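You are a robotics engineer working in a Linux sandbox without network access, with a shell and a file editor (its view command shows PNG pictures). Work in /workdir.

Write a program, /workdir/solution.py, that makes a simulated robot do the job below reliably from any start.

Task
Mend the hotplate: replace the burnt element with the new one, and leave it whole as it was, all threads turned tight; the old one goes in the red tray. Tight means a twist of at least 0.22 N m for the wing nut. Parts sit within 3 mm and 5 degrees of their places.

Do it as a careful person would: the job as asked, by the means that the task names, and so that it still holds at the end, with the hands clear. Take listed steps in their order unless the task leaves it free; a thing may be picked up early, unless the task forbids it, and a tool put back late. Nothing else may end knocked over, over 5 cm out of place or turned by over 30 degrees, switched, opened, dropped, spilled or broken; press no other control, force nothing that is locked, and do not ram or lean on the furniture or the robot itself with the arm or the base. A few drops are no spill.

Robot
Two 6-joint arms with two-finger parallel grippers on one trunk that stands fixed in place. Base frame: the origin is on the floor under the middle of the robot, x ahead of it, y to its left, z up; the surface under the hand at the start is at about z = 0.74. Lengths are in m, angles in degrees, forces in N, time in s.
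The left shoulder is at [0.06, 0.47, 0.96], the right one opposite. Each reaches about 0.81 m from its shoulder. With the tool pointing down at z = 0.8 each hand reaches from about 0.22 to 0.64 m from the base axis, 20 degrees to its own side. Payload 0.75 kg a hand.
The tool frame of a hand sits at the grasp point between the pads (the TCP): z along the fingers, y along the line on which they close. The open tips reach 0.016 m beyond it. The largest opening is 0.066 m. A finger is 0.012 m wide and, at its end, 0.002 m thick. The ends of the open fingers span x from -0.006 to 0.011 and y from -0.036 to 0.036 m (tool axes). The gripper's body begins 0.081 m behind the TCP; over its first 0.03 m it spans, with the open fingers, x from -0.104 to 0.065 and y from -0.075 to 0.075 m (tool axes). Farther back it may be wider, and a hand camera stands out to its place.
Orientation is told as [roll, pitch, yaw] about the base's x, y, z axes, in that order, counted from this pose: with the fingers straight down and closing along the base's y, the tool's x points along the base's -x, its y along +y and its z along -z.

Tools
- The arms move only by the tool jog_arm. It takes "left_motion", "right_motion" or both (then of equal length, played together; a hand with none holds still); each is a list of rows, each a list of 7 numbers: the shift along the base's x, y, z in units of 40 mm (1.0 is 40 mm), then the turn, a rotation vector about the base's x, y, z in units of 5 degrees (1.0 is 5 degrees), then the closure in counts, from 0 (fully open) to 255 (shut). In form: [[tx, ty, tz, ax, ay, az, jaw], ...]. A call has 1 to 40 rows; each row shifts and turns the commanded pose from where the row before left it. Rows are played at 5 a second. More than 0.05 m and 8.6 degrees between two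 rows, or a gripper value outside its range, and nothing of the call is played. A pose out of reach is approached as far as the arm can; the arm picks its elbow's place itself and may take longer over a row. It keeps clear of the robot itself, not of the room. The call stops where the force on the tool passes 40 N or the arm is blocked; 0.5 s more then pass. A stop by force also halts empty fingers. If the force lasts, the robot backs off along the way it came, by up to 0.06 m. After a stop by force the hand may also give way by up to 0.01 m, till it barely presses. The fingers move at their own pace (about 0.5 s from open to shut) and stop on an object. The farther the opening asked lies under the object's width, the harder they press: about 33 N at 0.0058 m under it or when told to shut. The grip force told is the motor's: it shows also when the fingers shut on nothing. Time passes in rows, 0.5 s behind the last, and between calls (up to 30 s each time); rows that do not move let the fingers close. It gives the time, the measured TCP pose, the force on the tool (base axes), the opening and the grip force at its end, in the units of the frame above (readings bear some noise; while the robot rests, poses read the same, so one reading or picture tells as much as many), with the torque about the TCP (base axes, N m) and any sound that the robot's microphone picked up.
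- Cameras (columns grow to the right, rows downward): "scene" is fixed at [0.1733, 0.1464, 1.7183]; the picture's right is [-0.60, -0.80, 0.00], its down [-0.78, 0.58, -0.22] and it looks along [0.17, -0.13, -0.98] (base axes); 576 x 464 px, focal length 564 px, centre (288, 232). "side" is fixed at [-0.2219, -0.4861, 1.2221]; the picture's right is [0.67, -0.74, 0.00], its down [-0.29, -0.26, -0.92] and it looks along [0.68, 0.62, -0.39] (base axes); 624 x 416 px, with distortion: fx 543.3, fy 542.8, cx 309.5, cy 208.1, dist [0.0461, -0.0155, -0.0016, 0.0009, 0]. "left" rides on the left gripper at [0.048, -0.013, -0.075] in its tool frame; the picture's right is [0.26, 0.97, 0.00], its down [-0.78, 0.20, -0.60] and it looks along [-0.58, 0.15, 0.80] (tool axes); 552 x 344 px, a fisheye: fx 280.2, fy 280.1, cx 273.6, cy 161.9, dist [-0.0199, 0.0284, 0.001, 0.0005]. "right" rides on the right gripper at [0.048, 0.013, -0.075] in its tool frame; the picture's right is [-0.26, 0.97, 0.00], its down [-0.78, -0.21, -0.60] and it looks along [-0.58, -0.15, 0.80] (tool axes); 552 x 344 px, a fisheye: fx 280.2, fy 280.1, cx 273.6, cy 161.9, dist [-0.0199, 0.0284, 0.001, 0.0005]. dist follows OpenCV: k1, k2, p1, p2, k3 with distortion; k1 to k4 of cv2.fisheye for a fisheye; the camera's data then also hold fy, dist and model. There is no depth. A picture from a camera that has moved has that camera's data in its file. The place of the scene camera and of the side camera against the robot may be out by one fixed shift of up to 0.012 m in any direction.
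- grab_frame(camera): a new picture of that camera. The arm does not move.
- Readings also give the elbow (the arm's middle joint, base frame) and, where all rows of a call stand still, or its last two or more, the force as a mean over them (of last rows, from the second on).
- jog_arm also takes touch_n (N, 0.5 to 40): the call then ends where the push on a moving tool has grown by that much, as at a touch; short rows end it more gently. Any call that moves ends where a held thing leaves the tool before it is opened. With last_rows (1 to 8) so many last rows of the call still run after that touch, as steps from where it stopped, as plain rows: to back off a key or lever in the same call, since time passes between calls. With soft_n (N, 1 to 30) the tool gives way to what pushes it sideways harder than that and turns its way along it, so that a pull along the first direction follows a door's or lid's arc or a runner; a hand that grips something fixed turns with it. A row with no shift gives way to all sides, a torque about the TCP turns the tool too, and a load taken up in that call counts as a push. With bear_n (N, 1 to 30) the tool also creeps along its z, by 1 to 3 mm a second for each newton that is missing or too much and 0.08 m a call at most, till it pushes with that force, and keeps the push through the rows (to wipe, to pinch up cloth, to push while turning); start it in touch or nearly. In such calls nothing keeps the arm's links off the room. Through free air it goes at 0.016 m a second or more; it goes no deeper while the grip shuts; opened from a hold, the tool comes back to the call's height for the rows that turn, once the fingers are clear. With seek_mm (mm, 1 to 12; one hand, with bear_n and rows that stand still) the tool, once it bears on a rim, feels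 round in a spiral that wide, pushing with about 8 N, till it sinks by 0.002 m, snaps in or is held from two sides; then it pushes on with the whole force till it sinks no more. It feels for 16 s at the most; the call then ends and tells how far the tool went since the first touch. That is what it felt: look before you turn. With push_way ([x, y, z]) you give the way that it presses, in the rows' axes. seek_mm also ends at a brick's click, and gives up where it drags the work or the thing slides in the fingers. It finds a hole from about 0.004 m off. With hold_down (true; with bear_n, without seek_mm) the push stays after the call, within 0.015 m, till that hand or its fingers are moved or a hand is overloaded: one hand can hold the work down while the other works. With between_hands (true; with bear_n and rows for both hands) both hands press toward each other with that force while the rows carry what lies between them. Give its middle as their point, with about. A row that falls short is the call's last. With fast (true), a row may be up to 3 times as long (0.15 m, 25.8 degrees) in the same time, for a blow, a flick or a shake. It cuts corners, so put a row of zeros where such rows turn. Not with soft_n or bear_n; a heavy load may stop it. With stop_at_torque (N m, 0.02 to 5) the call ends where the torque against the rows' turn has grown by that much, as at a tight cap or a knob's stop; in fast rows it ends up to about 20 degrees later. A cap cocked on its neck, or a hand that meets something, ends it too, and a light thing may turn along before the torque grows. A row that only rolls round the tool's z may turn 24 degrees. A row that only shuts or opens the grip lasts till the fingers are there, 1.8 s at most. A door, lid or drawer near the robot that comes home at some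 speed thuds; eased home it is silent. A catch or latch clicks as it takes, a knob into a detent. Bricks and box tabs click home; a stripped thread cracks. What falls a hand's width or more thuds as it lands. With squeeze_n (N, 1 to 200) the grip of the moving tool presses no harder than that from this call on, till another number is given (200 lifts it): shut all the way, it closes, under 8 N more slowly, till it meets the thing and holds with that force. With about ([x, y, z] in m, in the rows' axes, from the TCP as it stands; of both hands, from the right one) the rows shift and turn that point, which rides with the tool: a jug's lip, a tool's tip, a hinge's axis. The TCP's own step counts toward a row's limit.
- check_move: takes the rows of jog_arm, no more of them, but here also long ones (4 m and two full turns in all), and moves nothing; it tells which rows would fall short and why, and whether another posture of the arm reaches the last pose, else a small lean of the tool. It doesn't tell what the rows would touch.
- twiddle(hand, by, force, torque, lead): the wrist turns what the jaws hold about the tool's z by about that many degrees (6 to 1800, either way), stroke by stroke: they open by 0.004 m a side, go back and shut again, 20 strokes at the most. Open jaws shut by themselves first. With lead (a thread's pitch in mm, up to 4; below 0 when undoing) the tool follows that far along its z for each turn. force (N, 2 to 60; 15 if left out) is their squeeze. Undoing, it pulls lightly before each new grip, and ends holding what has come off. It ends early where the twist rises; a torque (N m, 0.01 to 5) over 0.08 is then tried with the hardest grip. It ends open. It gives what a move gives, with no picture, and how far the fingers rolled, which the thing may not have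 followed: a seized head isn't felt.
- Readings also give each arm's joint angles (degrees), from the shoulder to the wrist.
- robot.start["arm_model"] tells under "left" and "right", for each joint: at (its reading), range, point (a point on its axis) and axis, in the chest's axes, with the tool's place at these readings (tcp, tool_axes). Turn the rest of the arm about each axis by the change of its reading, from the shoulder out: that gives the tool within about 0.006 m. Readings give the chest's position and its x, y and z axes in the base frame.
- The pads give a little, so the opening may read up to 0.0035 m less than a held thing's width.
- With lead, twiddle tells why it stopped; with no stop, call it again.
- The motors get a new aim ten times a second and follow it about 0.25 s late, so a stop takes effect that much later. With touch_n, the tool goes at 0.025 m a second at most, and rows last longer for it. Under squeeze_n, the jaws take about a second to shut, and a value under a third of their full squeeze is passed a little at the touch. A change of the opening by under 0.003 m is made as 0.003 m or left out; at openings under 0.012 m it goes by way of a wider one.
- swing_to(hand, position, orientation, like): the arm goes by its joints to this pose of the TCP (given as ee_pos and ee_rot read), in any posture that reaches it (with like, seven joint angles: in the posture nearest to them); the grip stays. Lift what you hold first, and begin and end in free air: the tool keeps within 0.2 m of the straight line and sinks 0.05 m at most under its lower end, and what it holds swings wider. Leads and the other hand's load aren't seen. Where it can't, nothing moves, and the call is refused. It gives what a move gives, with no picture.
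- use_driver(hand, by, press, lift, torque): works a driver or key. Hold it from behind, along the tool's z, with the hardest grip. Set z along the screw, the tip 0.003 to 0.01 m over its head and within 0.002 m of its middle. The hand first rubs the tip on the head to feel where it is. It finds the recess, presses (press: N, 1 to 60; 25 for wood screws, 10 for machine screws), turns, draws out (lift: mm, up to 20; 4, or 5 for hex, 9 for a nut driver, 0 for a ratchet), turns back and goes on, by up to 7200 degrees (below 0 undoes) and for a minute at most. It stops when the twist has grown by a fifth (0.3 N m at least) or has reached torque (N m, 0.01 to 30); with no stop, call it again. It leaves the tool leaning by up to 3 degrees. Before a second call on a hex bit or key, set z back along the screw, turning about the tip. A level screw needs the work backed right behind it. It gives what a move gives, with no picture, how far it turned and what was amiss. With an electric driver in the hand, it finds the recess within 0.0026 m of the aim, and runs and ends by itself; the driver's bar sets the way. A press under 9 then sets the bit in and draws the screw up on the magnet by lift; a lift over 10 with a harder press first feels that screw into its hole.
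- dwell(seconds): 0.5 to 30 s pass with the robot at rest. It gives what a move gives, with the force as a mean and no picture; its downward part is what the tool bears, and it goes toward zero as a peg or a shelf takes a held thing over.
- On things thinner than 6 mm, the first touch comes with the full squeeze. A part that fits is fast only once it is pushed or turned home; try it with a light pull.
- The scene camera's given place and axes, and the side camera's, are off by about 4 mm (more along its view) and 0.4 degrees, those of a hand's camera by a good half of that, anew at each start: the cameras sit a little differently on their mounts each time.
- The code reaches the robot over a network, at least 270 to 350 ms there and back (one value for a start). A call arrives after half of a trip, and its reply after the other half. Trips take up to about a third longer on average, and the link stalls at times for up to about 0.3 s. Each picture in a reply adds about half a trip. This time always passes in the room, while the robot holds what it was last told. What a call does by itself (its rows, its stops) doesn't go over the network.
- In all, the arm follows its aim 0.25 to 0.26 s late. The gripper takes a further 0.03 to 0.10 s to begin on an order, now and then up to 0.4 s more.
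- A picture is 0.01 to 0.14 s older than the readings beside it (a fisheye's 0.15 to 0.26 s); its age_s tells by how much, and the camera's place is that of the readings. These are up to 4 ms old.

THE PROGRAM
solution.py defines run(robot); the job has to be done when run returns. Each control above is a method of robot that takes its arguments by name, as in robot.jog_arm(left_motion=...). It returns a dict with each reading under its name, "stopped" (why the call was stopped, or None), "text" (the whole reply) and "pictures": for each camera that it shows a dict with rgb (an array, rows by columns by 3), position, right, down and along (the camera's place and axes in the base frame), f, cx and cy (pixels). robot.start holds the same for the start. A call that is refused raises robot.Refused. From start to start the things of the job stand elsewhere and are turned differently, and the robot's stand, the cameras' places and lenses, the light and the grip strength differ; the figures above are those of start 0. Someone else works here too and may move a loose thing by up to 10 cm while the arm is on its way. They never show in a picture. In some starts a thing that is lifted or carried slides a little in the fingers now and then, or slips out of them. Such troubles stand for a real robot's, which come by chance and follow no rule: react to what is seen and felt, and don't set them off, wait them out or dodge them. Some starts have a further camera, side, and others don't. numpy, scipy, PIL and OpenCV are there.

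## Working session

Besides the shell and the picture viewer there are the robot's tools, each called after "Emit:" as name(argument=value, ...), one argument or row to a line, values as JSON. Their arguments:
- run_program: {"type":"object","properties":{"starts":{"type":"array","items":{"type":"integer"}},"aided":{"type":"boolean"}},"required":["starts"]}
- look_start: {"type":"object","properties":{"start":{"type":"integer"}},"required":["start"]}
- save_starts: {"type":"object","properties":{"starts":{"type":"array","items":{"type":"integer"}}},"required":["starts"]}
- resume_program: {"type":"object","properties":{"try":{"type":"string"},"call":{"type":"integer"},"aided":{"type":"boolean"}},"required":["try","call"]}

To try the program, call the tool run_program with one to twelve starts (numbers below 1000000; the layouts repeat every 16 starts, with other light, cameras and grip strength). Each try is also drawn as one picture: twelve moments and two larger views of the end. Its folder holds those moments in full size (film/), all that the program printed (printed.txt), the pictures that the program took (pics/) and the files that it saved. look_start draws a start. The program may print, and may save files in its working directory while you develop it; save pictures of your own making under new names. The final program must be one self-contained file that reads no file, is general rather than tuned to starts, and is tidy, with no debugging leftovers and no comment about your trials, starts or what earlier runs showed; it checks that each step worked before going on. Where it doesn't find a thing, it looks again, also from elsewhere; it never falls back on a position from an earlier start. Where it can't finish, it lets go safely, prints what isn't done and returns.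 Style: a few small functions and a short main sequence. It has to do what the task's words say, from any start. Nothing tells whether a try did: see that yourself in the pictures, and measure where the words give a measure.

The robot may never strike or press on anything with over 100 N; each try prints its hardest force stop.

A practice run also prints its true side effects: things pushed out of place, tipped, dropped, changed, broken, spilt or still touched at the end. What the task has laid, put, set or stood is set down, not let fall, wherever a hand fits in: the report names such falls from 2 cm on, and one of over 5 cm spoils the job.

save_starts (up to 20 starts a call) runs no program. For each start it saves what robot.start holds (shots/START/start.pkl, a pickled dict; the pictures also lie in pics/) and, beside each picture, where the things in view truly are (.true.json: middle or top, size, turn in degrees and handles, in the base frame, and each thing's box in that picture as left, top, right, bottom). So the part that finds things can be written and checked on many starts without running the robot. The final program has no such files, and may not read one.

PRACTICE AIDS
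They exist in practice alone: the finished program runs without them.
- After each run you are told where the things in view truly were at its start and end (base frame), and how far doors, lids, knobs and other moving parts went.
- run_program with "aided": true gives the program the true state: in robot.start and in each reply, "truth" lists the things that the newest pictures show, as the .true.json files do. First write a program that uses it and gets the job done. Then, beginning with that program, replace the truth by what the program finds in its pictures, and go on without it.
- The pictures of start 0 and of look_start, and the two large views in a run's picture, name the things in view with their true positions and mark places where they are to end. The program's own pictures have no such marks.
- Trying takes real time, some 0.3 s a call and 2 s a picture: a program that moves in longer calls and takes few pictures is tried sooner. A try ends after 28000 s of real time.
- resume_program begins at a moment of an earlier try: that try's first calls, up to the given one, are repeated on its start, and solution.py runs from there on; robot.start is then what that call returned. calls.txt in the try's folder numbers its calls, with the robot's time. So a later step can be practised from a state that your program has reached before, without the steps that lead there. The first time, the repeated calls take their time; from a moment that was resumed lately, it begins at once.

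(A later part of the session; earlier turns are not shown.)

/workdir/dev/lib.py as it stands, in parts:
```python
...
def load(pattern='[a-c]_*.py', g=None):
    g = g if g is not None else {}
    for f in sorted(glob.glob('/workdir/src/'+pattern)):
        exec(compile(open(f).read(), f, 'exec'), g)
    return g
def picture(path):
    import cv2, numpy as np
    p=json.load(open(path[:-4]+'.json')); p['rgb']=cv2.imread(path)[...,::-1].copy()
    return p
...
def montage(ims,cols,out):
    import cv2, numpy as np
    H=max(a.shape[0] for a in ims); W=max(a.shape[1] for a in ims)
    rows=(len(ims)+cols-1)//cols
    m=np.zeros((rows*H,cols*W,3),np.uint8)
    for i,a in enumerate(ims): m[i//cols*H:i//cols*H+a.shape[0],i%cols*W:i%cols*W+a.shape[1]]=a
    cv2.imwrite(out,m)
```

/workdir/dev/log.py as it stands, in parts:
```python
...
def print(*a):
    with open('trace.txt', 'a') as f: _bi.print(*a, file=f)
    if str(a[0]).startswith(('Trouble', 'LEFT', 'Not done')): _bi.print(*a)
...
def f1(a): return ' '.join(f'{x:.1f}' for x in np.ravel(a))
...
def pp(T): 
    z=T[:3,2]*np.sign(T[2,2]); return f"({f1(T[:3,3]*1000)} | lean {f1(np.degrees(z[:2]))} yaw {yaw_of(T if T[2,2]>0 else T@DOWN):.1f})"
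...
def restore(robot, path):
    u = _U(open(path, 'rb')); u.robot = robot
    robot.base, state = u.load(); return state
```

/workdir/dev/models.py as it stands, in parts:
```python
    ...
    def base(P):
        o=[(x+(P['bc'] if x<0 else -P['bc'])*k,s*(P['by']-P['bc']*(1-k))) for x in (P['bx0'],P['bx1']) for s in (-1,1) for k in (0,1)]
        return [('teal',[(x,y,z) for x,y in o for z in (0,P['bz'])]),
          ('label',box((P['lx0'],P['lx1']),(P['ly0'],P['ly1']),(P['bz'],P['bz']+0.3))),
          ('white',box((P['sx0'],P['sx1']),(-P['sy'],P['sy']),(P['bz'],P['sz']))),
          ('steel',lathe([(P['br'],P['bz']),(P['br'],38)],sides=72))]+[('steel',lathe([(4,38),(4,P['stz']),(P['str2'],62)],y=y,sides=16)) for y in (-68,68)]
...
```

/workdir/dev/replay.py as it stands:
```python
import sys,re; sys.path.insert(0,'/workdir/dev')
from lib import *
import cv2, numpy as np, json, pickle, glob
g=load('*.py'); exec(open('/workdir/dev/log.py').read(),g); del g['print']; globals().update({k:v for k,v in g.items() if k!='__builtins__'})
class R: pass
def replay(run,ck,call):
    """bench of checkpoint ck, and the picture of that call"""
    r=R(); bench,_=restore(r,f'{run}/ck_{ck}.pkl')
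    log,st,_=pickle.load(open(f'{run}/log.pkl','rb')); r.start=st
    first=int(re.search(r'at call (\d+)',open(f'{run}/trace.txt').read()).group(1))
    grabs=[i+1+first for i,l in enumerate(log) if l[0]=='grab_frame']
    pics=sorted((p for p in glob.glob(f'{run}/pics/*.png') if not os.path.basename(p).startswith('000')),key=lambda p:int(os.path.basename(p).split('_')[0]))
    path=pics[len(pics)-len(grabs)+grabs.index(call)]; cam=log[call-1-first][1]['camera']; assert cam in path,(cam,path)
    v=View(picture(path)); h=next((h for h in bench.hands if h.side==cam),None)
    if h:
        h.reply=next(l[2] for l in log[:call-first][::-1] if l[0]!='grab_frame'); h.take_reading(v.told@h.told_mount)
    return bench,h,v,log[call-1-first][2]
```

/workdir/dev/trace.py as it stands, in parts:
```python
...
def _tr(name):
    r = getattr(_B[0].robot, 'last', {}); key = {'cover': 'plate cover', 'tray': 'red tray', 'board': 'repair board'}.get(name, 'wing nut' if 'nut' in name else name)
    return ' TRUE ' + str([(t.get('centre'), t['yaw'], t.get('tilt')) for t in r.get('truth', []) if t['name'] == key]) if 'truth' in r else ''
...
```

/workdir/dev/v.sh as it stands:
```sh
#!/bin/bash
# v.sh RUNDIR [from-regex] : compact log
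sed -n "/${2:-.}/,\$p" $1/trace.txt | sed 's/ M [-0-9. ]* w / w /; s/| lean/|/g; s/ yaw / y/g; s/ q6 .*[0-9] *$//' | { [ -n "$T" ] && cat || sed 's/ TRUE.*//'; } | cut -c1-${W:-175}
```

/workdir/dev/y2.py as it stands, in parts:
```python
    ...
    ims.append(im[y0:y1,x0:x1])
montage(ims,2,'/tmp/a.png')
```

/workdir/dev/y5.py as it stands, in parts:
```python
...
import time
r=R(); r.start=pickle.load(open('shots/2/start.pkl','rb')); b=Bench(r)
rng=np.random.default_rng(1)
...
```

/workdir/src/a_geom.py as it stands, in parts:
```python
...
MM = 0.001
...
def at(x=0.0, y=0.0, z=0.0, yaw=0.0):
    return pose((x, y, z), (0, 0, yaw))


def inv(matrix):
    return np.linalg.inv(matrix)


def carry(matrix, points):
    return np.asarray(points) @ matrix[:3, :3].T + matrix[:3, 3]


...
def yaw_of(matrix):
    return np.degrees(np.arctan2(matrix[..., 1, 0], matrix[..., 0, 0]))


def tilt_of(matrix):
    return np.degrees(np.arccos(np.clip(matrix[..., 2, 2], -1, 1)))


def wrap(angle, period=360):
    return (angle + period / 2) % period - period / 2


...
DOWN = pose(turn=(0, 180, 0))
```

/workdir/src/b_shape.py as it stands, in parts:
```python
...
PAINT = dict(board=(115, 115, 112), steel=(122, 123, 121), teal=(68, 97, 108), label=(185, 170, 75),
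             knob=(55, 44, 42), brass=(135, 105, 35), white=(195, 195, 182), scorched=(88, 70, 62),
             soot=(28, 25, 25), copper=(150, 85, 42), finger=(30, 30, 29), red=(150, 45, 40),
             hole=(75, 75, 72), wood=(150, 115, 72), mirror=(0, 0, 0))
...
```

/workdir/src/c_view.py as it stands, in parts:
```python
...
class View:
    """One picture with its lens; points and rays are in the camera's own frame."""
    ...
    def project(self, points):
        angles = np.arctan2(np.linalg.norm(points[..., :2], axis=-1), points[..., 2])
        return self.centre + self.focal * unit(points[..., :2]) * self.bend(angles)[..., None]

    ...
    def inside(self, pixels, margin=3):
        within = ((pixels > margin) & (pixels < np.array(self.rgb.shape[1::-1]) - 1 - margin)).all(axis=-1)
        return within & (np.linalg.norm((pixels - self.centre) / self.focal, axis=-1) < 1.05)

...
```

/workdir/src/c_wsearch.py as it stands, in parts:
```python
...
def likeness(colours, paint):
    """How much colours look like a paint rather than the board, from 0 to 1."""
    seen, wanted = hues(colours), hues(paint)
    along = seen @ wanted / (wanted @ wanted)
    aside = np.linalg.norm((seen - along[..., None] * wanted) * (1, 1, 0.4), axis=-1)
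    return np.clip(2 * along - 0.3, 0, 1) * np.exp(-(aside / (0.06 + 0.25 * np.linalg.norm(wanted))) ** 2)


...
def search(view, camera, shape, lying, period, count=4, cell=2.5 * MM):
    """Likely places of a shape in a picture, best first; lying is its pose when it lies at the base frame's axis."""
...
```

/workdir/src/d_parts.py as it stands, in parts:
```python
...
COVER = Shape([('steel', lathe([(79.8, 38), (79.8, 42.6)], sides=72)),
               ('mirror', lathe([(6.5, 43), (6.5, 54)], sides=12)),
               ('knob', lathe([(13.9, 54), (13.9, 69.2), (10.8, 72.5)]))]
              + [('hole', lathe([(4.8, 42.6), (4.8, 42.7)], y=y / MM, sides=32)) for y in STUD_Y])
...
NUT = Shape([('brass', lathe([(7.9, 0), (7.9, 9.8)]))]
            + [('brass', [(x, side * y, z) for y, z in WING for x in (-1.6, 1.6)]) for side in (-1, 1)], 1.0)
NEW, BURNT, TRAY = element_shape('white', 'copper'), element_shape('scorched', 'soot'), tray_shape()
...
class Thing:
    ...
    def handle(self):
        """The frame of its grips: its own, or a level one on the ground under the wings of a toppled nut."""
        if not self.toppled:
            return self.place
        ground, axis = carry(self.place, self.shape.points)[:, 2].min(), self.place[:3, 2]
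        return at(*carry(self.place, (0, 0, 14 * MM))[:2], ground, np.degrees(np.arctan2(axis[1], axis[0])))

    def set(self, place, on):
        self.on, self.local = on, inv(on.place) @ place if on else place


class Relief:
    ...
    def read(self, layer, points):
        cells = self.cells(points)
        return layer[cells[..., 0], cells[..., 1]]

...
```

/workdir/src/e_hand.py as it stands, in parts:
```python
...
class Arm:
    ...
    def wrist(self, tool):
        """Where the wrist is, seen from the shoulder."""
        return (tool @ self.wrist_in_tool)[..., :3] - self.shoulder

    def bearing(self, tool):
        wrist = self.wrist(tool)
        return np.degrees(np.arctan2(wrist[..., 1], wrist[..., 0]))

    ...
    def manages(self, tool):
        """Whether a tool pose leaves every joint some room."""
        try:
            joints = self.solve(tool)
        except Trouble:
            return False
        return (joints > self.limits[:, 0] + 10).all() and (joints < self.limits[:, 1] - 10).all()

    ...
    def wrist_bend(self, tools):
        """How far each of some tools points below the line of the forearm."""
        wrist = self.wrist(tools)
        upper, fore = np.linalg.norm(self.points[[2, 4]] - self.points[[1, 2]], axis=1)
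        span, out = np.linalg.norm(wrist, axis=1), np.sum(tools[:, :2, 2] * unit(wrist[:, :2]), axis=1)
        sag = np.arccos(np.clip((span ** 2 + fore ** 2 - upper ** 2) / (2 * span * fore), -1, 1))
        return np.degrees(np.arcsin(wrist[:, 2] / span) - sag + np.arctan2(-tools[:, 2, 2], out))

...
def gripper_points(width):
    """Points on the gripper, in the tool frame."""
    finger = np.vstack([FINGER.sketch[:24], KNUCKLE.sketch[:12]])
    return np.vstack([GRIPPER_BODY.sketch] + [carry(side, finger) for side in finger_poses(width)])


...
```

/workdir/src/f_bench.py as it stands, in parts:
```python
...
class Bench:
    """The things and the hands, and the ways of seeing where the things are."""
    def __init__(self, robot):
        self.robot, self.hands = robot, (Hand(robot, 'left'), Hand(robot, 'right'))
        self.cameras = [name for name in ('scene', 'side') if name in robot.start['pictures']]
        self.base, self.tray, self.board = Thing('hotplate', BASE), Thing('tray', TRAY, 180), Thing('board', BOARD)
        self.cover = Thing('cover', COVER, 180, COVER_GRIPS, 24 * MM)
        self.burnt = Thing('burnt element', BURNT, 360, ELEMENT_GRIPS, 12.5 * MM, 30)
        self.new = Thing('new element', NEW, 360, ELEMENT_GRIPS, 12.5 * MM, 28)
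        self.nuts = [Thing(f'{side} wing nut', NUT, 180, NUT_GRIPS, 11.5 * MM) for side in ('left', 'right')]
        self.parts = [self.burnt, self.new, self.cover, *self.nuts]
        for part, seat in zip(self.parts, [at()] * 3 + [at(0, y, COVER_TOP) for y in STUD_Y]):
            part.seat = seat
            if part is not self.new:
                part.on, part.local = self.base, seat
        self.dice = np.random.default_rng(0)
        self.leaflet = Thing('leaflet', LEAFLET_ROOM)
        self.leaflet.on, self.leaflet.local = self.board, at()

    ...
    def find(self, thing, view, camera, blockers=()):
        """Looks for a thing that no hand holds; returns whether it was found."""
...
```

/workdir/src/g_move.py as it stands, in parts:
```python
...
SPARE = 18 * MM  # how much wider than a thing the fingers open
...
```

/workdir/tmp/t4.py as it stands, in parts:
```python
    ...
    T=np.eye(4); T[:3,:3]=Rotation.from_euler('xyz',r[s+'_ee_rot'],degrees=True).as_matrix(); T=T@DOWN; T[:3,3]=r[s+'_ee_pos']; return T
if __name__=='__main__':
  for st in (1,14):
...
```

```bash
cd /workdir && cat > /tmp/t.py <<'E'
exec(open('/workdir/dev/replay.py').read())
r=R(); b,_=restore(r,'runs/021_start22/ck_4.pkl')
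H=b.base.place; print(pp(H), pp(inv(H)@b.new.place)); th=b.new
relief=b.relief(3*MM,th)
for h in b.hands:
  for gr in th.grips:
    t=th.handle@gr.tool; a=h.arm
    st=np.linalg.norm(a.wrist(t)+(0,0,.025)); roll=wrap(yaw_of(t@DOWN)-a.bearing(t))
    if st<0.61 and abs(roll)<165:
        pts=carry(t,gripper_points(gr.width+SPARE)); d=relief.read(relief.top,pts)-pts[:,2]; k=d.argmax()
        print(h.side,f'w{gr.width*1000:.0f} b{gr.bother:.1f} stretch {st*1000:.0f} roll {roll:.0f} tilt {tilt_of(t@DOWN):.0f} bend {a.wrist_bend(t[None])[0]:.0f} dip {d[k]*1000:.0f} at {f1(carry(inv(H),pts[k])*1000)}',int(a.manages(t)))
E
python3 /tmp/t.py; python3 - <<'E'
import json
for s in range(16):
    T={t['name']:t for t in json.load(open(f'/workdir/shots/{s}/pics/000_scene.true.json'))['things']}
    c=T['repair board']['centre']; l=T.get('hotplate leaflet'); n=T['new element']
    if l: print(s,'leaflet',round(l['centre'][0]-c[0]-.04,3),round(l['centre'][1]-c[1],3),l['size'],l['yaw'],'new',n['centre'],n['yaw'])
E
```

```text
(448.7 128.0 752.0 | lean 0.0 0.0 yaw 0.1) (7.4 -195.2 -18.5 | lean -6.2 13.5 yaw -165.3)
left w37 b6.8 stretch 603 roll -106 tilt 32 bend 58 dip -14 at 95.6 -134.5 14.0 0
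left w37 b11.6 stretch 596 roll -101 tilt 39 bend 50 dip -14 at 96.2 -134.3 14.1 0
left w37 b9.8 stretch 602 roll 74 tilt 32 bend 58 dip -9 at 93.0 -136.7 9.4 0
left w37 b14.6 stretch 596 roll 79 tilt 39 bend 50 dip -9 at 94.4 -136.4 9.1 0
left w21 b5.7 stretch 602 roll -35 tilt 28 bend 59 dip -21 at 153.4 -73.6 100.7 0
left w21 b7.6 stretch 586 roll -36 tilt 34 bend 45 dip -21 at 82.1 -160.8 20.8 0
left w21 b10.8 stretch 569 roll -38 tilt 41 bend 32 dip -19 at 42.6 -57.8 58.8 0
left w21 b15.6 stretch 554 roll -40 tilt 49 bend 19 dip -3 at 42.6 -54.8 43.0 0
left w21 b5.7 stretch 601 roll 145 tilt 28 bend 58 dip -24 at 67.0 -15.1 64.0 0
left w21 b7.6 stretch 586 roll 144 tilt 34 bend 45 dip -9 at 67.1 -12.5 48.5 0
left w21 b10.8 stretch 569 roll 142 tilt 41 bend 32 dip 9 at 67.7 -11.4 30.1 0
left w21 b15.6 stretch 553 roll 140 tilt 49 bend 19 dip 30 at 69.1 -12.8 9.2 0
right w37 b6.8 stretch 591 roll 151 tilt 32 bend 60 dip -14 at 95.6 -134.5 14.0 0
right w37 b11.6 stretch 568 roll 152 tilt 39 bend 44 dip -14 at 96.2 -134.3 14.1 0
right w37 b9.8 stretch 591 roll -29 tilt 32 bend 60 dip -9 at 93.0 -136.7 9.4 0
right w37 b14.6 stretch 569 roll -28 tilt 39 bend 44 dip -9 at 94.4 -136.4 9.1 0
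0 leaflet 0.258 -0.116 [0.42, 0.193, 0.265] -91.0 new [0.373, -0.037, 0.774] -80.0
1 leaflet 0.287 -0.053 [0.42, 0.193, 0.265] -94.0 new [0.389, -0.09, 0.774] -90.0
2 leaflet 0.277 -0.011 [0.42, 0.193, 0.265] -91.0 new [0.355, 0.017, 0.774] -74.0
3 leaflet 0.27 -0.081 [0.42, 0.193, 0.265] -92.0 new [0.389, -0.04, 0.774] -90.0
6 leaflet 0.271 0.005 [0.42, 0.193, 0.265] -87.0 new [0.471, -0.05, 0.771] 104.0
7 leaflet 0.257 -0.016 [0.42, 0.193, 0.265] -96.0 new [0.387, -0.053, 0.771] -78.0
8 leaflet 0.277 -0.05 [0.42, 0.193, 0.265] -102.0 new [0.496, 0.011, 0.77] -86.0
10 leaflet 0.248 -0.103 [0.42, 0.193, 0.265] -89.0 new [0.353, -0.092, 0.77] -77.0
11 leaflet 0.272 -0.051 [0.42, 0.193, 0.265] -93.0 new [0.389, -0.19, 0.774] -90.0
12 leaflet 0.257 -0.082 [0.42, 0.193, 0.265] -89.0 new [0.498, -0.012, 0.774] 175.0
13 leaflet 0.279 -0.02 [0.42, 0.193, 0.265] -94.0 new [0.389, -0.14, 0.774] -90.0
15 leaflet 0.257 -0.075 [0.42, 0.193, 0.265] -89.0 new [0.342, -0.097, 0.772] -94.0
```

View /workdir/shots/6/pics/000_side.png

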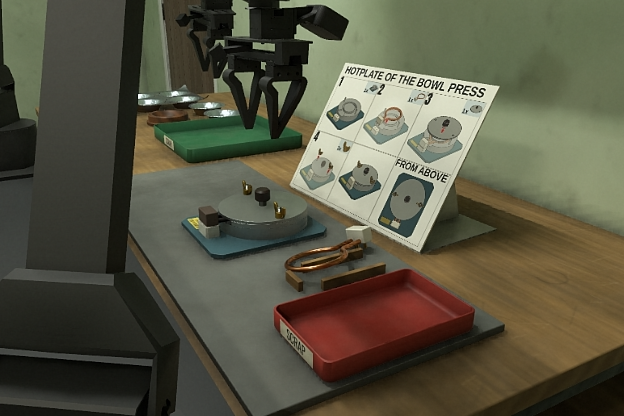

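```bash
cd /workdir && sed -i 's/,int(a.manages(t)))/,f1(a.solve(t)) if st<.59 else "")/' /tmp/t.py && python3 /tmp/t.py | cut -c1-150 | grep -v "stretch 6\|stretch 59"; python3 - <<'E'
import pickle,glob,numpy as np
for side in ('left','right'):
    Q=np.array([l[2][f'{side}_joint angles'] for f in glob.glob('/workdir/runs/018_*/log.pkl') for l in pickle.load(open(f,'rb'))[0] if f'{side}_joint angles' in l[2]])
    print(side,Q.min(0),Q.max(0))
E
```

```text
(448.7 128.0 752.0 | lean 0.0 0.0 yaw 0.1) (7.4 -195.2 -18.5 | lean -6.2 13.5 yaw -165.3)
left w21 b7.6 stretch 586 roll -36 tilt 34 bend 45 dip -21 at 82.1 -160.8 20.8 40.8 69.8 30.0 21.1 52.1 -44.2
left w21 b10.8 stretch 569 roll -38 tilt 41 bend 32 dip -19 at 42.6 -57.8 58.8 39.6 64.6 43.6 32.9 40.6 -56.0
left w21 b15.6 stretch 554 roll -40 tilt 49 bend 19 dip -3 at 42.6 -54.8 43.0 38.3 62.3 52.6 51.8 33.1 -74.8
left w21 b7.6 stretch 586 roll 144 tilt 34 bend 45 dip -9 at 67.1 -12.5 48.5 40.8 69.6 30.4 21.1 51.8 135.8
left w21 b10.8 stretch 569 roll 142 tilt 41 bend 32 dip 9 at 67.7 -11.4 30.1 39.6 64.5 43.8 32.9 40.4 123.9
left w21 b15.6 stretch 553 roll 140 tilt 49 bend 19 dip 30 at 69.1 -12.8 9.2 38.3 62.2 52.7 51.9 32.9 105.0
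right w37 b11.6 stretch 568 roll 152 tilt 39 bend 44 dip -14 at 96.2 -134.3 14.1 51.4 62.8 47.7 -41.2 53.1 -126.9
right w37 b14.6 stretch 569 roll -28 tilt 39 bend 44 dip -9 at 94.4 -136.4 9.1 51.3 62.9 47.4 -40.9 53.3 52.8
left [ -27.1  -32.1    0.    33.6  -21.    26.9 -149.6] [ 67.6  62.7   0.  150.3  30.2 105.8 139.2]
right [   1.   -27.6    0.    35.5  -11.5   28.3 -143.1] [ 70.2  60.9   0.  140.6   8.8 106.9 145.8]
```

```bash
cd /workdir && T=1 W=210 dev/v.sh runs/021_start27 | grep -B7 -A16 "slipped" | grep -v " loc \|find [htbc]\|find .* wing" ; echo ....;  T=1 W=210 dev/v.sh runs/021_start27 | grep -B5 -A2 "STOP"; echo ....; T=1 W=210 dev/v.sh runs/021_start31 | grep -B5 -A5 "STOP"
```

```text
     #364 find new element True 0.86/758/n1 d -0.0 0.0 -0.4 -0.1 0.1 0.1 at (33.8 -217.7 -14.9 | 0.2 0.2 y0.1) on None TRUE [([0.389, -0.19, 0.774], -90.0, 0)]
[699.0 #365] settled 1 miss -0.1 0.5 0.1 0.2 -0.2 -0.1 (-68.5 -218.2 35.4 | 0.4 0.4 y0.2) F -5.4 -5.7 3.7 w 55.0
[701.0 #366] gripped (-67.5 -217.3 35.1 | 0.4 0.2 y0.1) F -3.0 -2.3 5.3 w 37.4
[703.3 #367] right go miss 0.0 -0.7 4.6 0.3 -0.4 -0.0 (-67.5 -216.5 45.5 | 0.8 0.5 y0.1) F 0.7 1.4 -7.6 w 37.4
     #368 held new element slide 0.7 0.82/608/n1 off -0.7 0.4 0.1 -0.3 -0.3 -0.0 at (34.5 -216.5 -4.4 | 0.3 0.2 y0.1) TRUE [([0.39, -0.189, 0.784], -90.0, 0)]
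Trouble: the new element slipped out of the fingers.
[711.5 #371] right go miss -2.4 -4.4 -5.9 -0.9 0.3 0.3 (-76.6 -114.4 144.8 | -0.2 -1.3 y-0.3) F -0.2 0.5 -5.6 w 52.4
[716.6 #373] right go miss -1.0 0.7 -0.6 -0.1 0.6 -0.0 (-106.3 -473.4 190.6 | -0.6 -0.1 y0.0) F 9.3 1.7 0.0 w 52.4
     #374 find new element False 0.42/647/n2 d  at  on None TRUE [([0.382, -0.157, 0.772], -95.0, 2)]
     #375 find new element False 0.42/342/n16 d  at  on None TRUE [([0.382, -0.157, 0.772], -95.0, 2)]
[728.4 #376] left go miss 5.5 0.8 7.2 -0.7 -1.4 0.3 (-49.3 192.1 182.8 | 1.4 -0.8 y-40.7) F -5.9 6.1 -2.9 w 45.2
     #377 find new element False 0.00/0/n0 d  at  on None TRUE [([0.382, -0.157, 0.772], -95.0, 2)]
[732.7 #378] left go miss 3.8 2.3 6.4 -0.4 -1.5 0.7 (-55.4 361.1 183.6 | 1.5 -0.5 y-16.6) F 8.3 -3.2 0.0 w 45.2
....
[872.1 #433] right go miss 0.6 1.8 1.7 0.6 -0.2 -0.1 (-103.0 -1.6 69.2 | 1.8 1.0 y0.9) F -2.1 -3.4 1.2 w 37.4
     #434 loc right hotplate 0.88/261/n1 d 0.1 -0.3 0.1 0.0 0.0 -0.0
     #434 held new element slide 1.3 0.82/588/n1 off -0.5 1.2 0.6 -0.2 -0.9 0.8 at (-1.0 -2.2 18.0 | 0.7 0.4 y0.1) TRUE [([0.358, 0.028, 0.807], -90.0, 1)]
[887.0 #443] settled 9 miss -0.1 -1.0 0.0 -0.3 0.8 -0.1 (-102.3 1.2 65.3 | 0.4 0.3 y0.8) F 8.9 18.7 -4.7 w 37.4
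[892.0 #446] forced 3 left -0.8 (-102.3 0.2 58.0 | 0.5 0.7 y0.9) F -4.0 -10.4 1.3 w 37.4
[912.2 #460] STOP (-101.6 0.4 45.2 | 1.4 0.6 y0.4) F -3.3 -7.6 -0.6 w 37.4 q6 62.8 stopped in row 3 (right hand): the force on the tool passed its limit at 40 N (the readings are from after the stop); the comma
   TEXT ['stops so far: 1, the hardest at 40 N', 'stopped in row 3 (right hand): the force on the tool passed its limit at 40 N (the readings are from after the stop); the commanded pose is now the measured one
[912.2 #460] forced 14 left -2.1 (-101.6 0.4 45.2 | 1.4 0.6 y0.4) F -3.3 -7.6 -0.6 w 37.4 q6 62.8 stopped in row 3 (right hand): the force on the tool passed its limit at 40 N (the readings are from after the s
....
[795.8 #421] left go miss -0.9 0.6 0.2 0.1 0.2 -0.0 (-102.4 -0.6 67.8 | -0.1 0.3 y-0.5) F -0.2 -0.5 2.4 w 37.4
     #422 loc left hotplate 0.90/263/n1 d -0.1 -0.2 -0.1 -0.0 0.0 0.0
     #422 held new element slide 1.6 0.86/585/n1 off -1.4 0.3 -0.6 -0.0 -0.1 -0.6 at (0.9 -1.1 19.8 | -0.1 0.2 y-0.1) TRUE [([0.409, 0.129, 0.809], -90.0, 0)]
[798.0 #423] settled 1 miss 0.2 -0.2 1.0 -0.4 -0.4 0.0 (-103.5 0.3 62.2 | 0.4 -0.1 y-0.5) F -7.2 7.9 -0.4 w 37.4
[802.3 #426] forced 3 left 0.2 (-103.0 0.1 56.9 | 0.3 -0.3 y-0.9) F -1.1 0.8 1.9 w 37.4
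[821.2 #439] STOP (-102.1 -0.1 45.2 | -0.1 0.3 y-0.4) F -5.7 3.7 -0.7 w 37.4 q6 47.9 stopped in row 3 (left hand): the force on the tool passed its limit at 43 N (the readings are from after the stop); the comm
   TEXT ["left joints allow a turn about the tool's z of: [220.0, -120.0]", 'stops so far: 1, the hardest at 43 N', 'stopped in row 3 (left hand): the force on the tool passed its limit at 43 N (the readings ar
[821.2 #439] forced 13 left -0.0 (-102.1 -0.1 45.2 | -0.1 0.3 y-0.4) F -5.7 3.7 -0.7 w 37.4 q6 47.9 stopped in row 3 (left hand): the force on the tool passed its limit at 43 N (the readings are from after the 
     #441 loc left hotplate 0.92/236/n1 d -0.0 0.2 -0.1 0.1 0.1 0.0
     #441 held new element slide 3.3 0.86/76/n1 off -1.2 0.3 -3.1 0.1 0.4 -0.4 at (0.3 -0.8 -0.8 | 0.5 0.1 y-0.1) TRUE [([0.409, 0.13, 0.789], -90.0, 0)]
[828.5 #443] left go miss -3.6 4.5 -6.5 1.1 0.7 0.1 (-98.6 -4.6 87.5 | -0.8 1.1 y-0.4) F -1.2 1.3 -6.4 w 55.2
```

```bash
cd /workdir && T=1 W=190 dev/v.sh runs/021_start27 "slipped" | grep "find new\|plan\|Trouble\|==\|find left wing\|find hotplate" | sed -n '4,62p' | cut -c1-185 | grep -v "plan cover\|checkpoint" | head -48
```

```text
     #374 find left wing nut True 0.74/145/n12 d -83.6 -196.2 16.0 -10.4 -83.4 12.1 at (-96.4 53.3 15.7 | -57.0 0.1 y69.8) on None TRUE [([0.379, 0.279, 0.763], -90.0, 3), ([0.24, -0.24
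     #375 find new element False 0.42/342/n16 d  at  on None TRUE [([0.382, -0.157, 0.772], -95.0, 2)]
     #377 find new element False 0.00/0/n0 d  at  on None TRUE [([0.382, -0.157, 0.772], -95.0, 2)]
     #379 find new element False 0.04/771/n2 d  at  on None TRUE [([0.382, -0.157, 0.772], -95.0, 2)]
     #381 find new element True 0.47/571/n10 d 0.5 -71.4 -75.5 3.3 1.8 -175.2 at (22.9 -190.2 -15.6 | -1.7 -0.5 y-175.5) on None TRUE [([0.382, -0.157, 0.772], -95.0, 2)]
  plan new element right w37 cost 24.9 from (119.7 -183.0 36.5 | -26.6 -2.4 y4.3) to (-102.0 -254.2 30.9 | -14.6 25.4 y-60.1) last False 0.3s
     #387 find new element True 0.51/704/n8 d 2.3 1.0 0.0 -0.9 0.4 -2.3 at (25.2 -189.2 -15.6 | -1.3 0.4 y-177.8) on None TRUE [([0.382, -0.157, 0.772], -95.0, 2)]
  plan new element right w37 cost 24.7 from (122.6 -185.1 35.7 | -26.3 -0.6 y2.4) to (-102.0 -254.2 30.9 | -14.6 25.4 y-60.1) last False 0.3s
     #390 find new element True 0.51/368/n8 d 107.7 42.4 -7.8 -37.3 29.8 -107.3 at (133.2 -147.5 -23.4 | 37.9 -2.4 y73.8) on None TRUE [([0.382, -0.157, 0.772], -95.0, 2)]
  no plan
Trouble: no hand can bring the new element to its place.
     #394 find hotplate True 0.94/630/n1 d 0.0 -0.1 0.0 0.0 0.0 -0.0 at (377.6 21.8 752.0 | 0.0 0.0 y0.3) on None TRUE []
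     #394 find left wing nut True 0.69/145/n12 d 0.1 -0.2 0.2 -0.2 -1.1 0.8 at (-96.3 53.2 15.8 | -57.1 -0.8 y74.1) on None TRUE [([0.24, -0.241, 0.763], 74.0, 0)]
     #397 find new element False 0.48/92/n2 d  at  on None TRUE [([0.382, -0.157, 0.772], -95.0, 2)]
     #399 find new element False 0.00/0/n0 d  at  on None TRUE [([0.382, -0.157, 0.772], -95.0, 2)]
     #401 find new element True 0.45/557/n8 d -110.1 -43.6 8.1 38.1 -30.5 109.6 at (22.9 -190.2 -15.3 | -2.0 -0.5 y-175.5) on None TRUE [([0.382, -0.157, 0.772], -95.0, 2)]
  plan new element right w37 cost 24.9 from (119.4 -182.9 37.2 | -26.8 -2.4 y4.4) to (-101.8 -254.2 30.9 | -14.6 25.4 y-60.0) last False 0.3s
     #407 find new element True 0.52/604/n12 d 2.6 1.5 -0.4 -0.5 0.2 1.9 at (25.5 -188.8 -15.7 | -1.8 -0.0 y-173.5) on None TRUE [([0.382, -0.157, 0.772], -95.0, 2)]
  plan new element right w37 cost 24.8 from (121.9 -177.7 36.4 | -26.5 -2.9 y6.5) to (-101.8 -254.2 30.9 | -14.6 25.4 y-60.0) last False 0.3s
     #410 find new element False 0.16/177/n8 d  at  on None TRUE [([0.382, -0.157, 0.772], -95.0, 2)]
Trouble: the right camera does not see the new element.
     #414 find hotplate True 0.96/630/n1 d 0.0 0.0 0.0 0.0 0.0 0.1 at (377.6 21.8 752.0 | 0.0 0.0 y0.4) on None TRUE []
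     #414 find new element True 0.50/799/n2 d 2.7 -8.8 1.9 -13.5 -9.1 -0.9 at (28.0 -197.6 -13.8 | -10.5 13.4 y-173.1) on None TRUE [([0.382, -0.157, 0.772], -95.0, 2)]
     #414 find left wing nut True 0.72/145/n12 d -0.1 -0.1 0.0 0.1 0.6 -0.8 at (-96.3 53.2 15.9 | -57.0 0.0 y71.2) on None TRUE [([0.24, -0.241, 0.763], 74.0, 0)]
  plan new element right w37 cost 8.4 from (118.1 -174.0 49.9 | -18.2 12.3 y-171.0) to (-101.2 0.0 49.9 | 8.0 0.0 y0.0) last True 0.3s
     #419 find new element True 0.84/462/n14 d -2.6 8.6 -1.8 -18.1 22.3 169.6 at (25.4 -189.0 -15.6 | -2.2 0.8 y-2.2) on None TRUE [([0.382, -0.157, 0.772], -95.0, 2)]
  plan new element right w37 cost 0.6 from (-78.9 -184.4 30.3 | -2.2 0.8 y-2.2) to (-102.5 0.0 50.0 | -0.0 0.0 y-0.0) last True 0.1s
     #422 find new element True 0.88/782/n1 d 0.7 0.6 -0.0 0.3 0.8 -3.5 at (26.1 -188.4 -15.6 | -1.4 0.6 y-5.7) on None TRUE [([0.382, -0.157, 0.772], -95.0, 2)]
     #424 find new element True 0.85/755/n1 d 0.1 0.2 -0.0 0.2 -0.0 -0.0 at (26.2 -188.2 -15.7 | -1.4 0.5 y-5.7) on None TRUE [([0.382, -0.157, 0.772], -95.0, 2)]
     #465 find new element True 0.76/68/n1 d 0.1 0.2 0.2 -0.4 0.2 0.3 at (0.1 0.2 0.2 | 0.2 0.4 y0.3) on hotplate TRUE [([0.359, 0.031, 0.788], -89.0, 0)]
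== discard burnt element  real 933s cpu 74s
== put_in cover  real 933s cpu 74s
== screw_on left wing nut  real 1035s cpu 78s
  no plan
Trouble: no hand can bring the left wing nut to its place.
     #539 find hotplate True 0.92/630/n1 d -0.2 0.2 0.0 0.0 0.0 -0.1 at (377.4 22.0 752.0 | 0.0 0.0 y0.3) on None TRUE []
     #539 find left wing nut True 0.72/145/n1 d 0.1 0.1 -0.3 0.5 -0.2 0.2 at (-96.1 52.9 15.5 | -57.0 -0.3 y71.7) on None TRUE [([0.38, 0.279, 0.763], -91.0, 0), ([0.24, -0.241, 0.763],
  no plan
Trouble: no hand can bring the left wing nut to its place.
     #540 find hotplate True 0.91/630/n1 d -0.1 0.1 0.0 0.0 0.0 -0.1 at (377.3 22.1 752.0 | 0.0 0.0 y0.2) on None TRUE []
     #543 find left wing nut True 0.98/137/n1 d 85.8 197.4 -14.9 12.6 83.6 -12.2 at (-9.7 249.8 0.6 | -0.7 -1.5 y-0.5) on None TRUE [([0.38, 0.279, 0.763], -91.0, 0), ([0.24, -0.241, 0.
  plan left wing nut left w37 cost 0.3 from (-9.9 249.2 22.6 | -0.7 -1.5 y-0.5) to (-0.0 68.0 72.7 | -0.0 -0.0 y0.0) last True 0.1s
     #546 find left wing nut True 0.99/129/n1 d -0.7 -0.3 -2.8 -1.7 0.6 -0.6 at (-10.4 249.5 -2.3 | -0.0 0.2 y-1.0) on None TRUE [([0.38, 0.279, 0.763], -91.0, 0), ([0.24, -0.241, 0.763
  plan left wing nut left w37 cost 0.3 from (-10.4 249.6 19.7 | -0.0 0.2 y-1.0) to (-0.0 68.0 72.7 | -0.0 0.0 y0.0) last True 0.1s
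     #549 find left wing nut True 0.93/136/n1 d -1.1 -1.2 1.8 -0.8 -0.2 -0.7 at (-11.5 248.4 -0.4 | -0.2 1.0 y-1.7) on None TRUE [([0.38, 0.279, 0.763], -91.0, 0), ([0.24, -0.241, 0.763
     #551 find left wing nut True 0.83/132/n1 d -0.5 -0.3 -0.1 0.7 0.9 0.2 at (-12.0 248.1 -0.6 | 0.7 0.3 y-1.5) on None TRUE [([0.38, 0.279, 0.763], -91.0, 0), ([0.24, -0.241, 0.763], 
     #580 find left wing nut True 0.90/133/n1 d 0.0 0.0 0.0 0.0 0.0 0.1 at (0.0 68.0 50.7 | 0.0 0.0 y0.1) on hotplate TRUE [([0.39, 0.099, 0.814], -90.0, 0), ([0.24, -0.241, 0.763], 74.
     #583 find left wing nut True 0.86/133/n1 d 0.0 0.0 -0.0 0.0 0.0 -0.2 at (0.0 68.0 50.7 | 0.0 0.0 y-0.1) on hotplate TRUE [([0.39, 0.099, 0.814], -90.0, 0), ([0.24, -0.241, 0.763], 
```

```bash
cd /workdir && cat > /tmp/t.py <<'E'
exec(open('/workdir/dev/replay.py').read())
ims=[]
for call in (374,375,381):
    b,h,v,rep=replay('runs/021_start27',4,call); cam=h.camera if h else inv(v.told); H=b.base.place
    print(call,[pp(inv(H)@p) for p in search(v,cam,NEW,b.new.lying,360)])
    ims.append(np.uint8(np.clip(v.rgb[...,::-1]*1.2,0,255)))
montage(ims,3,'/tmp/a.png')
E
python3 /tmp/t.py
```

```text
374 ['(185.1 -338.7 -26.3 | lean 0.2 -4.8 yaw -88.0)', '(236.1 -319.2 -26.3 | lean 2.7 -4.0 yaw -56.0)', '(211.8 -333.9 -26.3 | lean 1.5 -4.5 yaw -72.0)', '(23.3 -189.5 -26.3 | lean 3.2 -3.5 yaw -48.0)']
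375 ['(-156.6 -404.3 -26.3 | lean -1.2 4.6 yaw 104.0)', '(-129.9 -404.4 -26.3 | lean 0.2 4.8 yaw 88.0)', '(-115.3 -601.3 -26.3 | lean 0.8 -4.7 yaw -80.0)', '(-180.9 -416.5 -26.3 | lean -2.4 4.1 yaw 120.0)']
381 ['(30.5 -193.9 -26.3 | lean -4.8 -0.3 yaw -176.0)', '(178.4 185.7 -26.3 | lean -1.2 4.6 yaw 104.0)', '(98.0 74.0 -26.3 | lean -4.7 -1.0 yaw -168.0)', '(257.6 213.1 -26.3 | lean 0.2 4.8 yaw 88.0)']
```

View /tmp/a.png

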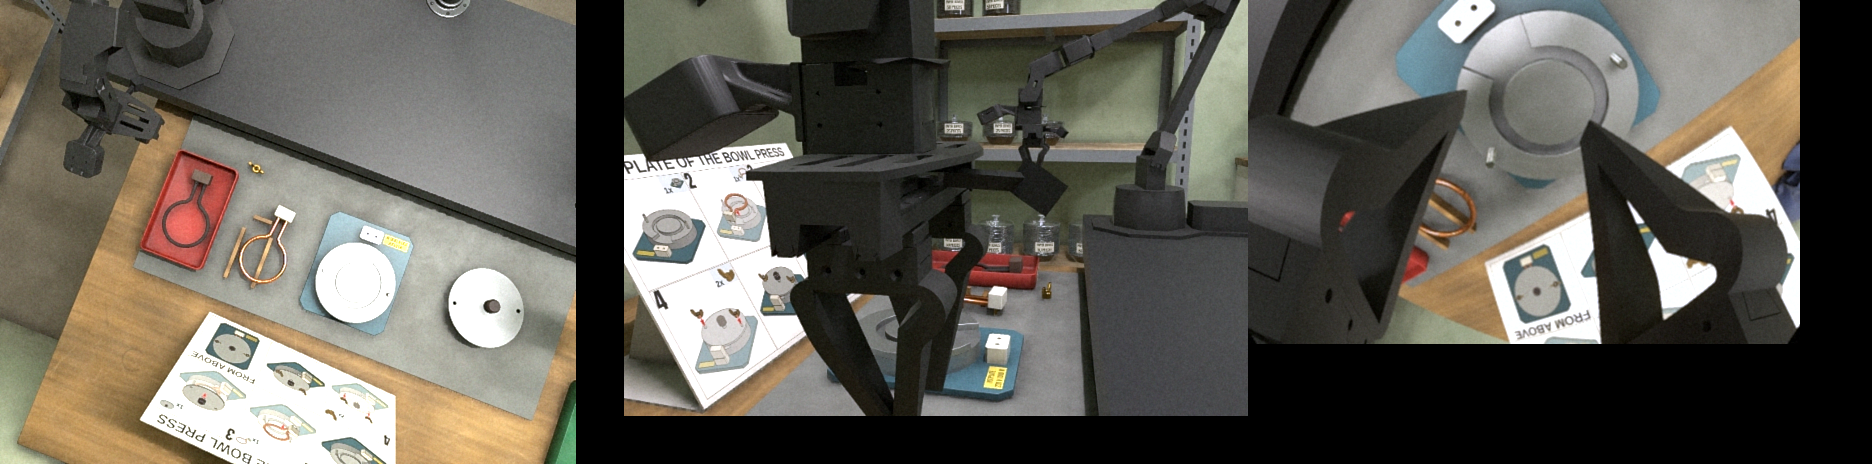

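```bash
cd /workdir && cat > /tmp/t.py <<'E'
exec(open('/workdir/dev/replay.py').read())
b,h,v,rep=replay('runs/021_start27',4,374); cam=inv(v.told)
ims=[np.uint8(np.clip(v.rgb[...,::-1],0,255))]
for p in ('copper','white','brass'): ims.append(cv2.cvtColor(np.uint8(255*likeness(v.rgb,PAINT[p])),cv2.COLOR_GRAY2BGR))
montage([cv2.resize(i[130:350,130:430],None,fx=1.4,fy=1.4) for i in ims],4,'/tmp/a.png')
print(v.rgb[213,285],v.rgb[283,255],v.rgb[262,284],v.rgb[250,235],v.rgb[300,290])
E
python3 /tmp/t.py
```

```text
[281.36 286.93 294.93] [145.15 117.28  90.84] [159.66 141.19 140.62] [196.5  158.27 109.51] [155.19 153.71 149.33]
```

View /tmp/a.png

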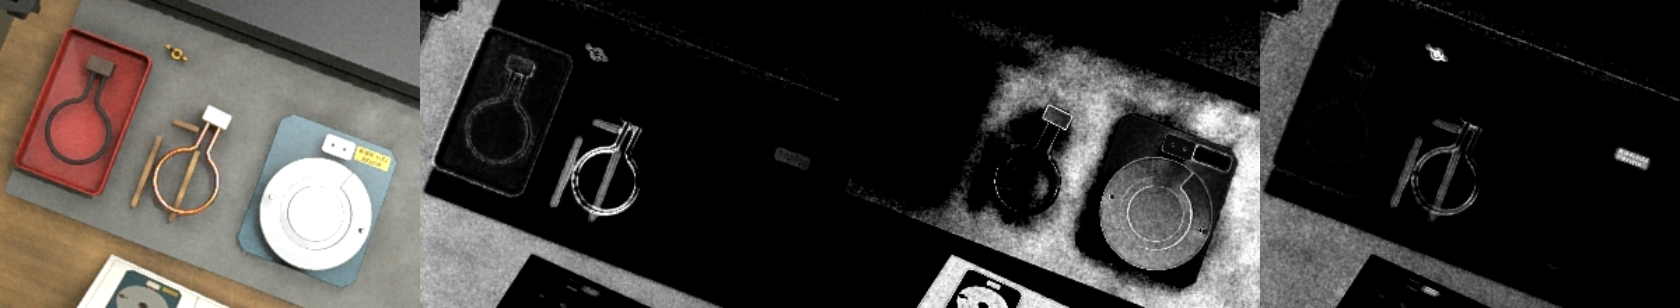

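```bash
cd /workdir && nproc && cp -r src src_old3 && cat > dev/findtest.py <<'E'
# findtest.py [srcdir]: finds loose parts from scratch in recorded fixed-camera pictures
import os; os.environ['OMP_NUM_THREADS']=os.environ['OPENBLAS_NUM_THREADS']='1'
import sys; sys.path.insert(0,'/workdir/dev')
import lib,glob
SRC=sys.argv[1] if len(sys.argv)>1 else 'src'
def _load(p='*.py'):
    g={}
    for f in sorted(glob.glob(f'/workdir/{SRC}/*.py')): exec(compile(open(f).read(),f,'exec'),g)
    return g
lib.load=_load
exec(open('/workdir/dev/replay.py').read())
cv2.setNumThreads(1)
from multiprocessing import Pool
def cases():
    for d in sorted(glob.glob('runs/018_*')+glob.glob('runs/02[0-9]_*')):
        if not os.path.exists(d+'/log.pkl'): continue
        log,st,_=pickle.load(open(d+'/log.pkl','rb'))
        if st['t']>0: continue
        grabs=[i for i,l in enumerate(log) if l[0]=='grab_frame']
        pics=sorted((p for p in glob.glob(f'{d}/pics/*.png') if not os.path.basename(p).startswith('000')),key=lambda p:int(os.path.basename(p).split('_')[0]))
        pics=pics[len(pics)-len(grabs):]
        sc=[(p,log[i][2].get('truth'),i+1) for p,i in zip(pics,grabs) if log[i][1]['camera']=='scene' and 'truth' in log[i][2]]
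        last=None
        for p,t,i in sc:
            key=[(x['name'],np.round(x.get('centre',0),2).tolist()) for x in t]
            if key!=last and (last is not None or '018' not in d): yield p,t,i
            last=key
S0=pickle.load(open('shots/2/start.pkl','rb'))
def one(c):
    p,truth,i=c; r=R(); r.start=S0; b=Bench(r); v=View(picture(p)); cam=inv(v.told); out=[]
    T={}
    for t in truth: T.setdefault(t['name'],[]).append(t)
    cc=next((T[k][0]['centre'] for k in ('hotplate',) if k in T),None)
    for x in b.parts: x.on=x.local=None
    if not (b.find(b.base,v,cam) and b.find(b.tray,v,cam) and b.find(b.board,v,cam)): return [(p,'base','MISS','')]
    bc=T['repair board'][0]['centre'] if 'repair board' in T else None
    if bc is None: return []
    shift=b.base.place[:2,3]-(bc[0]+.04,bc[1])
    if np.linalg.norm(shift)>.03: return [(p,'base','WRONG','')]
    tr={b.new:T.get('new element',[None])[0],b.burnt:T.get('burnt element',[None])[0],b.cover:T.get('plate cover',[None])[0]}
    for n,t in zip(b.nuts,T.get('wing nut',[])+[None]*2): tr[n]=t
    def place(x,t):
        off={NEW:(.031,0,-.036),BURNT:(.031,0,-.036),COVER:(0,0,-.056),NUT:(0,0,-.011)}[x.shape]
        return at(*(np.array(t['centre'])+(*shift,0)),t['yaw']+90)@at(*off)
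    for x,t in tr.items():
        if t: x.set(place(x,t),None)
    for x,t in tr.items():
        if t and np.linalg.norm(np.array(t['centre'][:2])+shift-b.base.place[:2,3])<.075 or t and t['centre'][2]>.81: continue
        if not t and x is not b.nuts[1]: continue
        keep=x.local; x.on=x.local=None
        ok=b.find(x,v,cam)
        if not t: res='FALSE' if ok else 'ok-'
        elif not ok: res='MISS' if v.inside(v.project(carry(cam,carry(keep,x.shape.sketch)))).all() else 'ok-'
        else:
            e=np.linalg.norm(carry(x.place,x.shape.middle)[:2]-carry(keep,x.shape.middle)[:2]); ey=abs(wrap(yaw_of(x.place)-yaw_of(keep),x.period))
            res='ok' if e<.022 and (ey<15 or t['tilt']>40 or x is b.cover) else 'WRONG'
        out.append((p,x.name,res,pp(inv(b.base.place)@x.place) if ok else '',i)); x.on,x.local=None,keep
    return out
if __name__=='__main__':
    C=list(cases()); print(len(C),'pictures')
    with Pool(os.cpu_count()) as P: res=[x for o in P.map(one,C,1) for x in o]
    from collections import Counter
    print(sorted(Counter((x[1][-7:],x[2]) for x in res).items()))
    for x in [x for x in res if not x[2].startswith('ok')][:16]: print(*x)
E
time python3 dev/findtest.py
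```

```text
2
72 pictures
[(('cover', 'ok'), 18), (('cover', 'ok-'), 1), (('element', 'ok'), 71), (('ing nut', 'WRONG'), 7), (('ing nut', 'ok'), 43)]
runs/018_start2/pics/471_scene.png right wing nut WRONG (-121.9 41.0 44.5 | lean 56.2 -0.1 yaw -1.7) 419
runs/020_start25/pics/567_scene.png right wing nut WRONG (-117.0 58.3 17.1 | lean 57.3 1.6 yaw 87.8) 512
runs/021_start18/pics/605_scene.png right wing nut WRONG (-116.8 48.4 17.0 | lean 56.8 -0.5 yaw 69.1) 548
runs/021_start18/pics/722_scene.png right wing nut WRONG (-106.7 32.6 37.1 | lean -16.6 20.9 yaw 29.6) 662
runs/021_start18/pics/830_scene.png right wing nut WRONG (-106.8 32.3 37.1 | lean -16.2 21.8 yaw 29.5) 768
runs/021_start18/pics/1091_scene.png right wing nut WRONG (-116.6 63.6 14.9 | lean 56.8 1.0 yaw -68.5) 1025
runs/021_start18/pics/1195_scene.png right wing nut WRONG (-116.4 58.2 14.4 | lean 56.7 0.8 yaw 71.2) 1128
real	2m15.967s
user	4m21.328s
sys	0m3.959s
```

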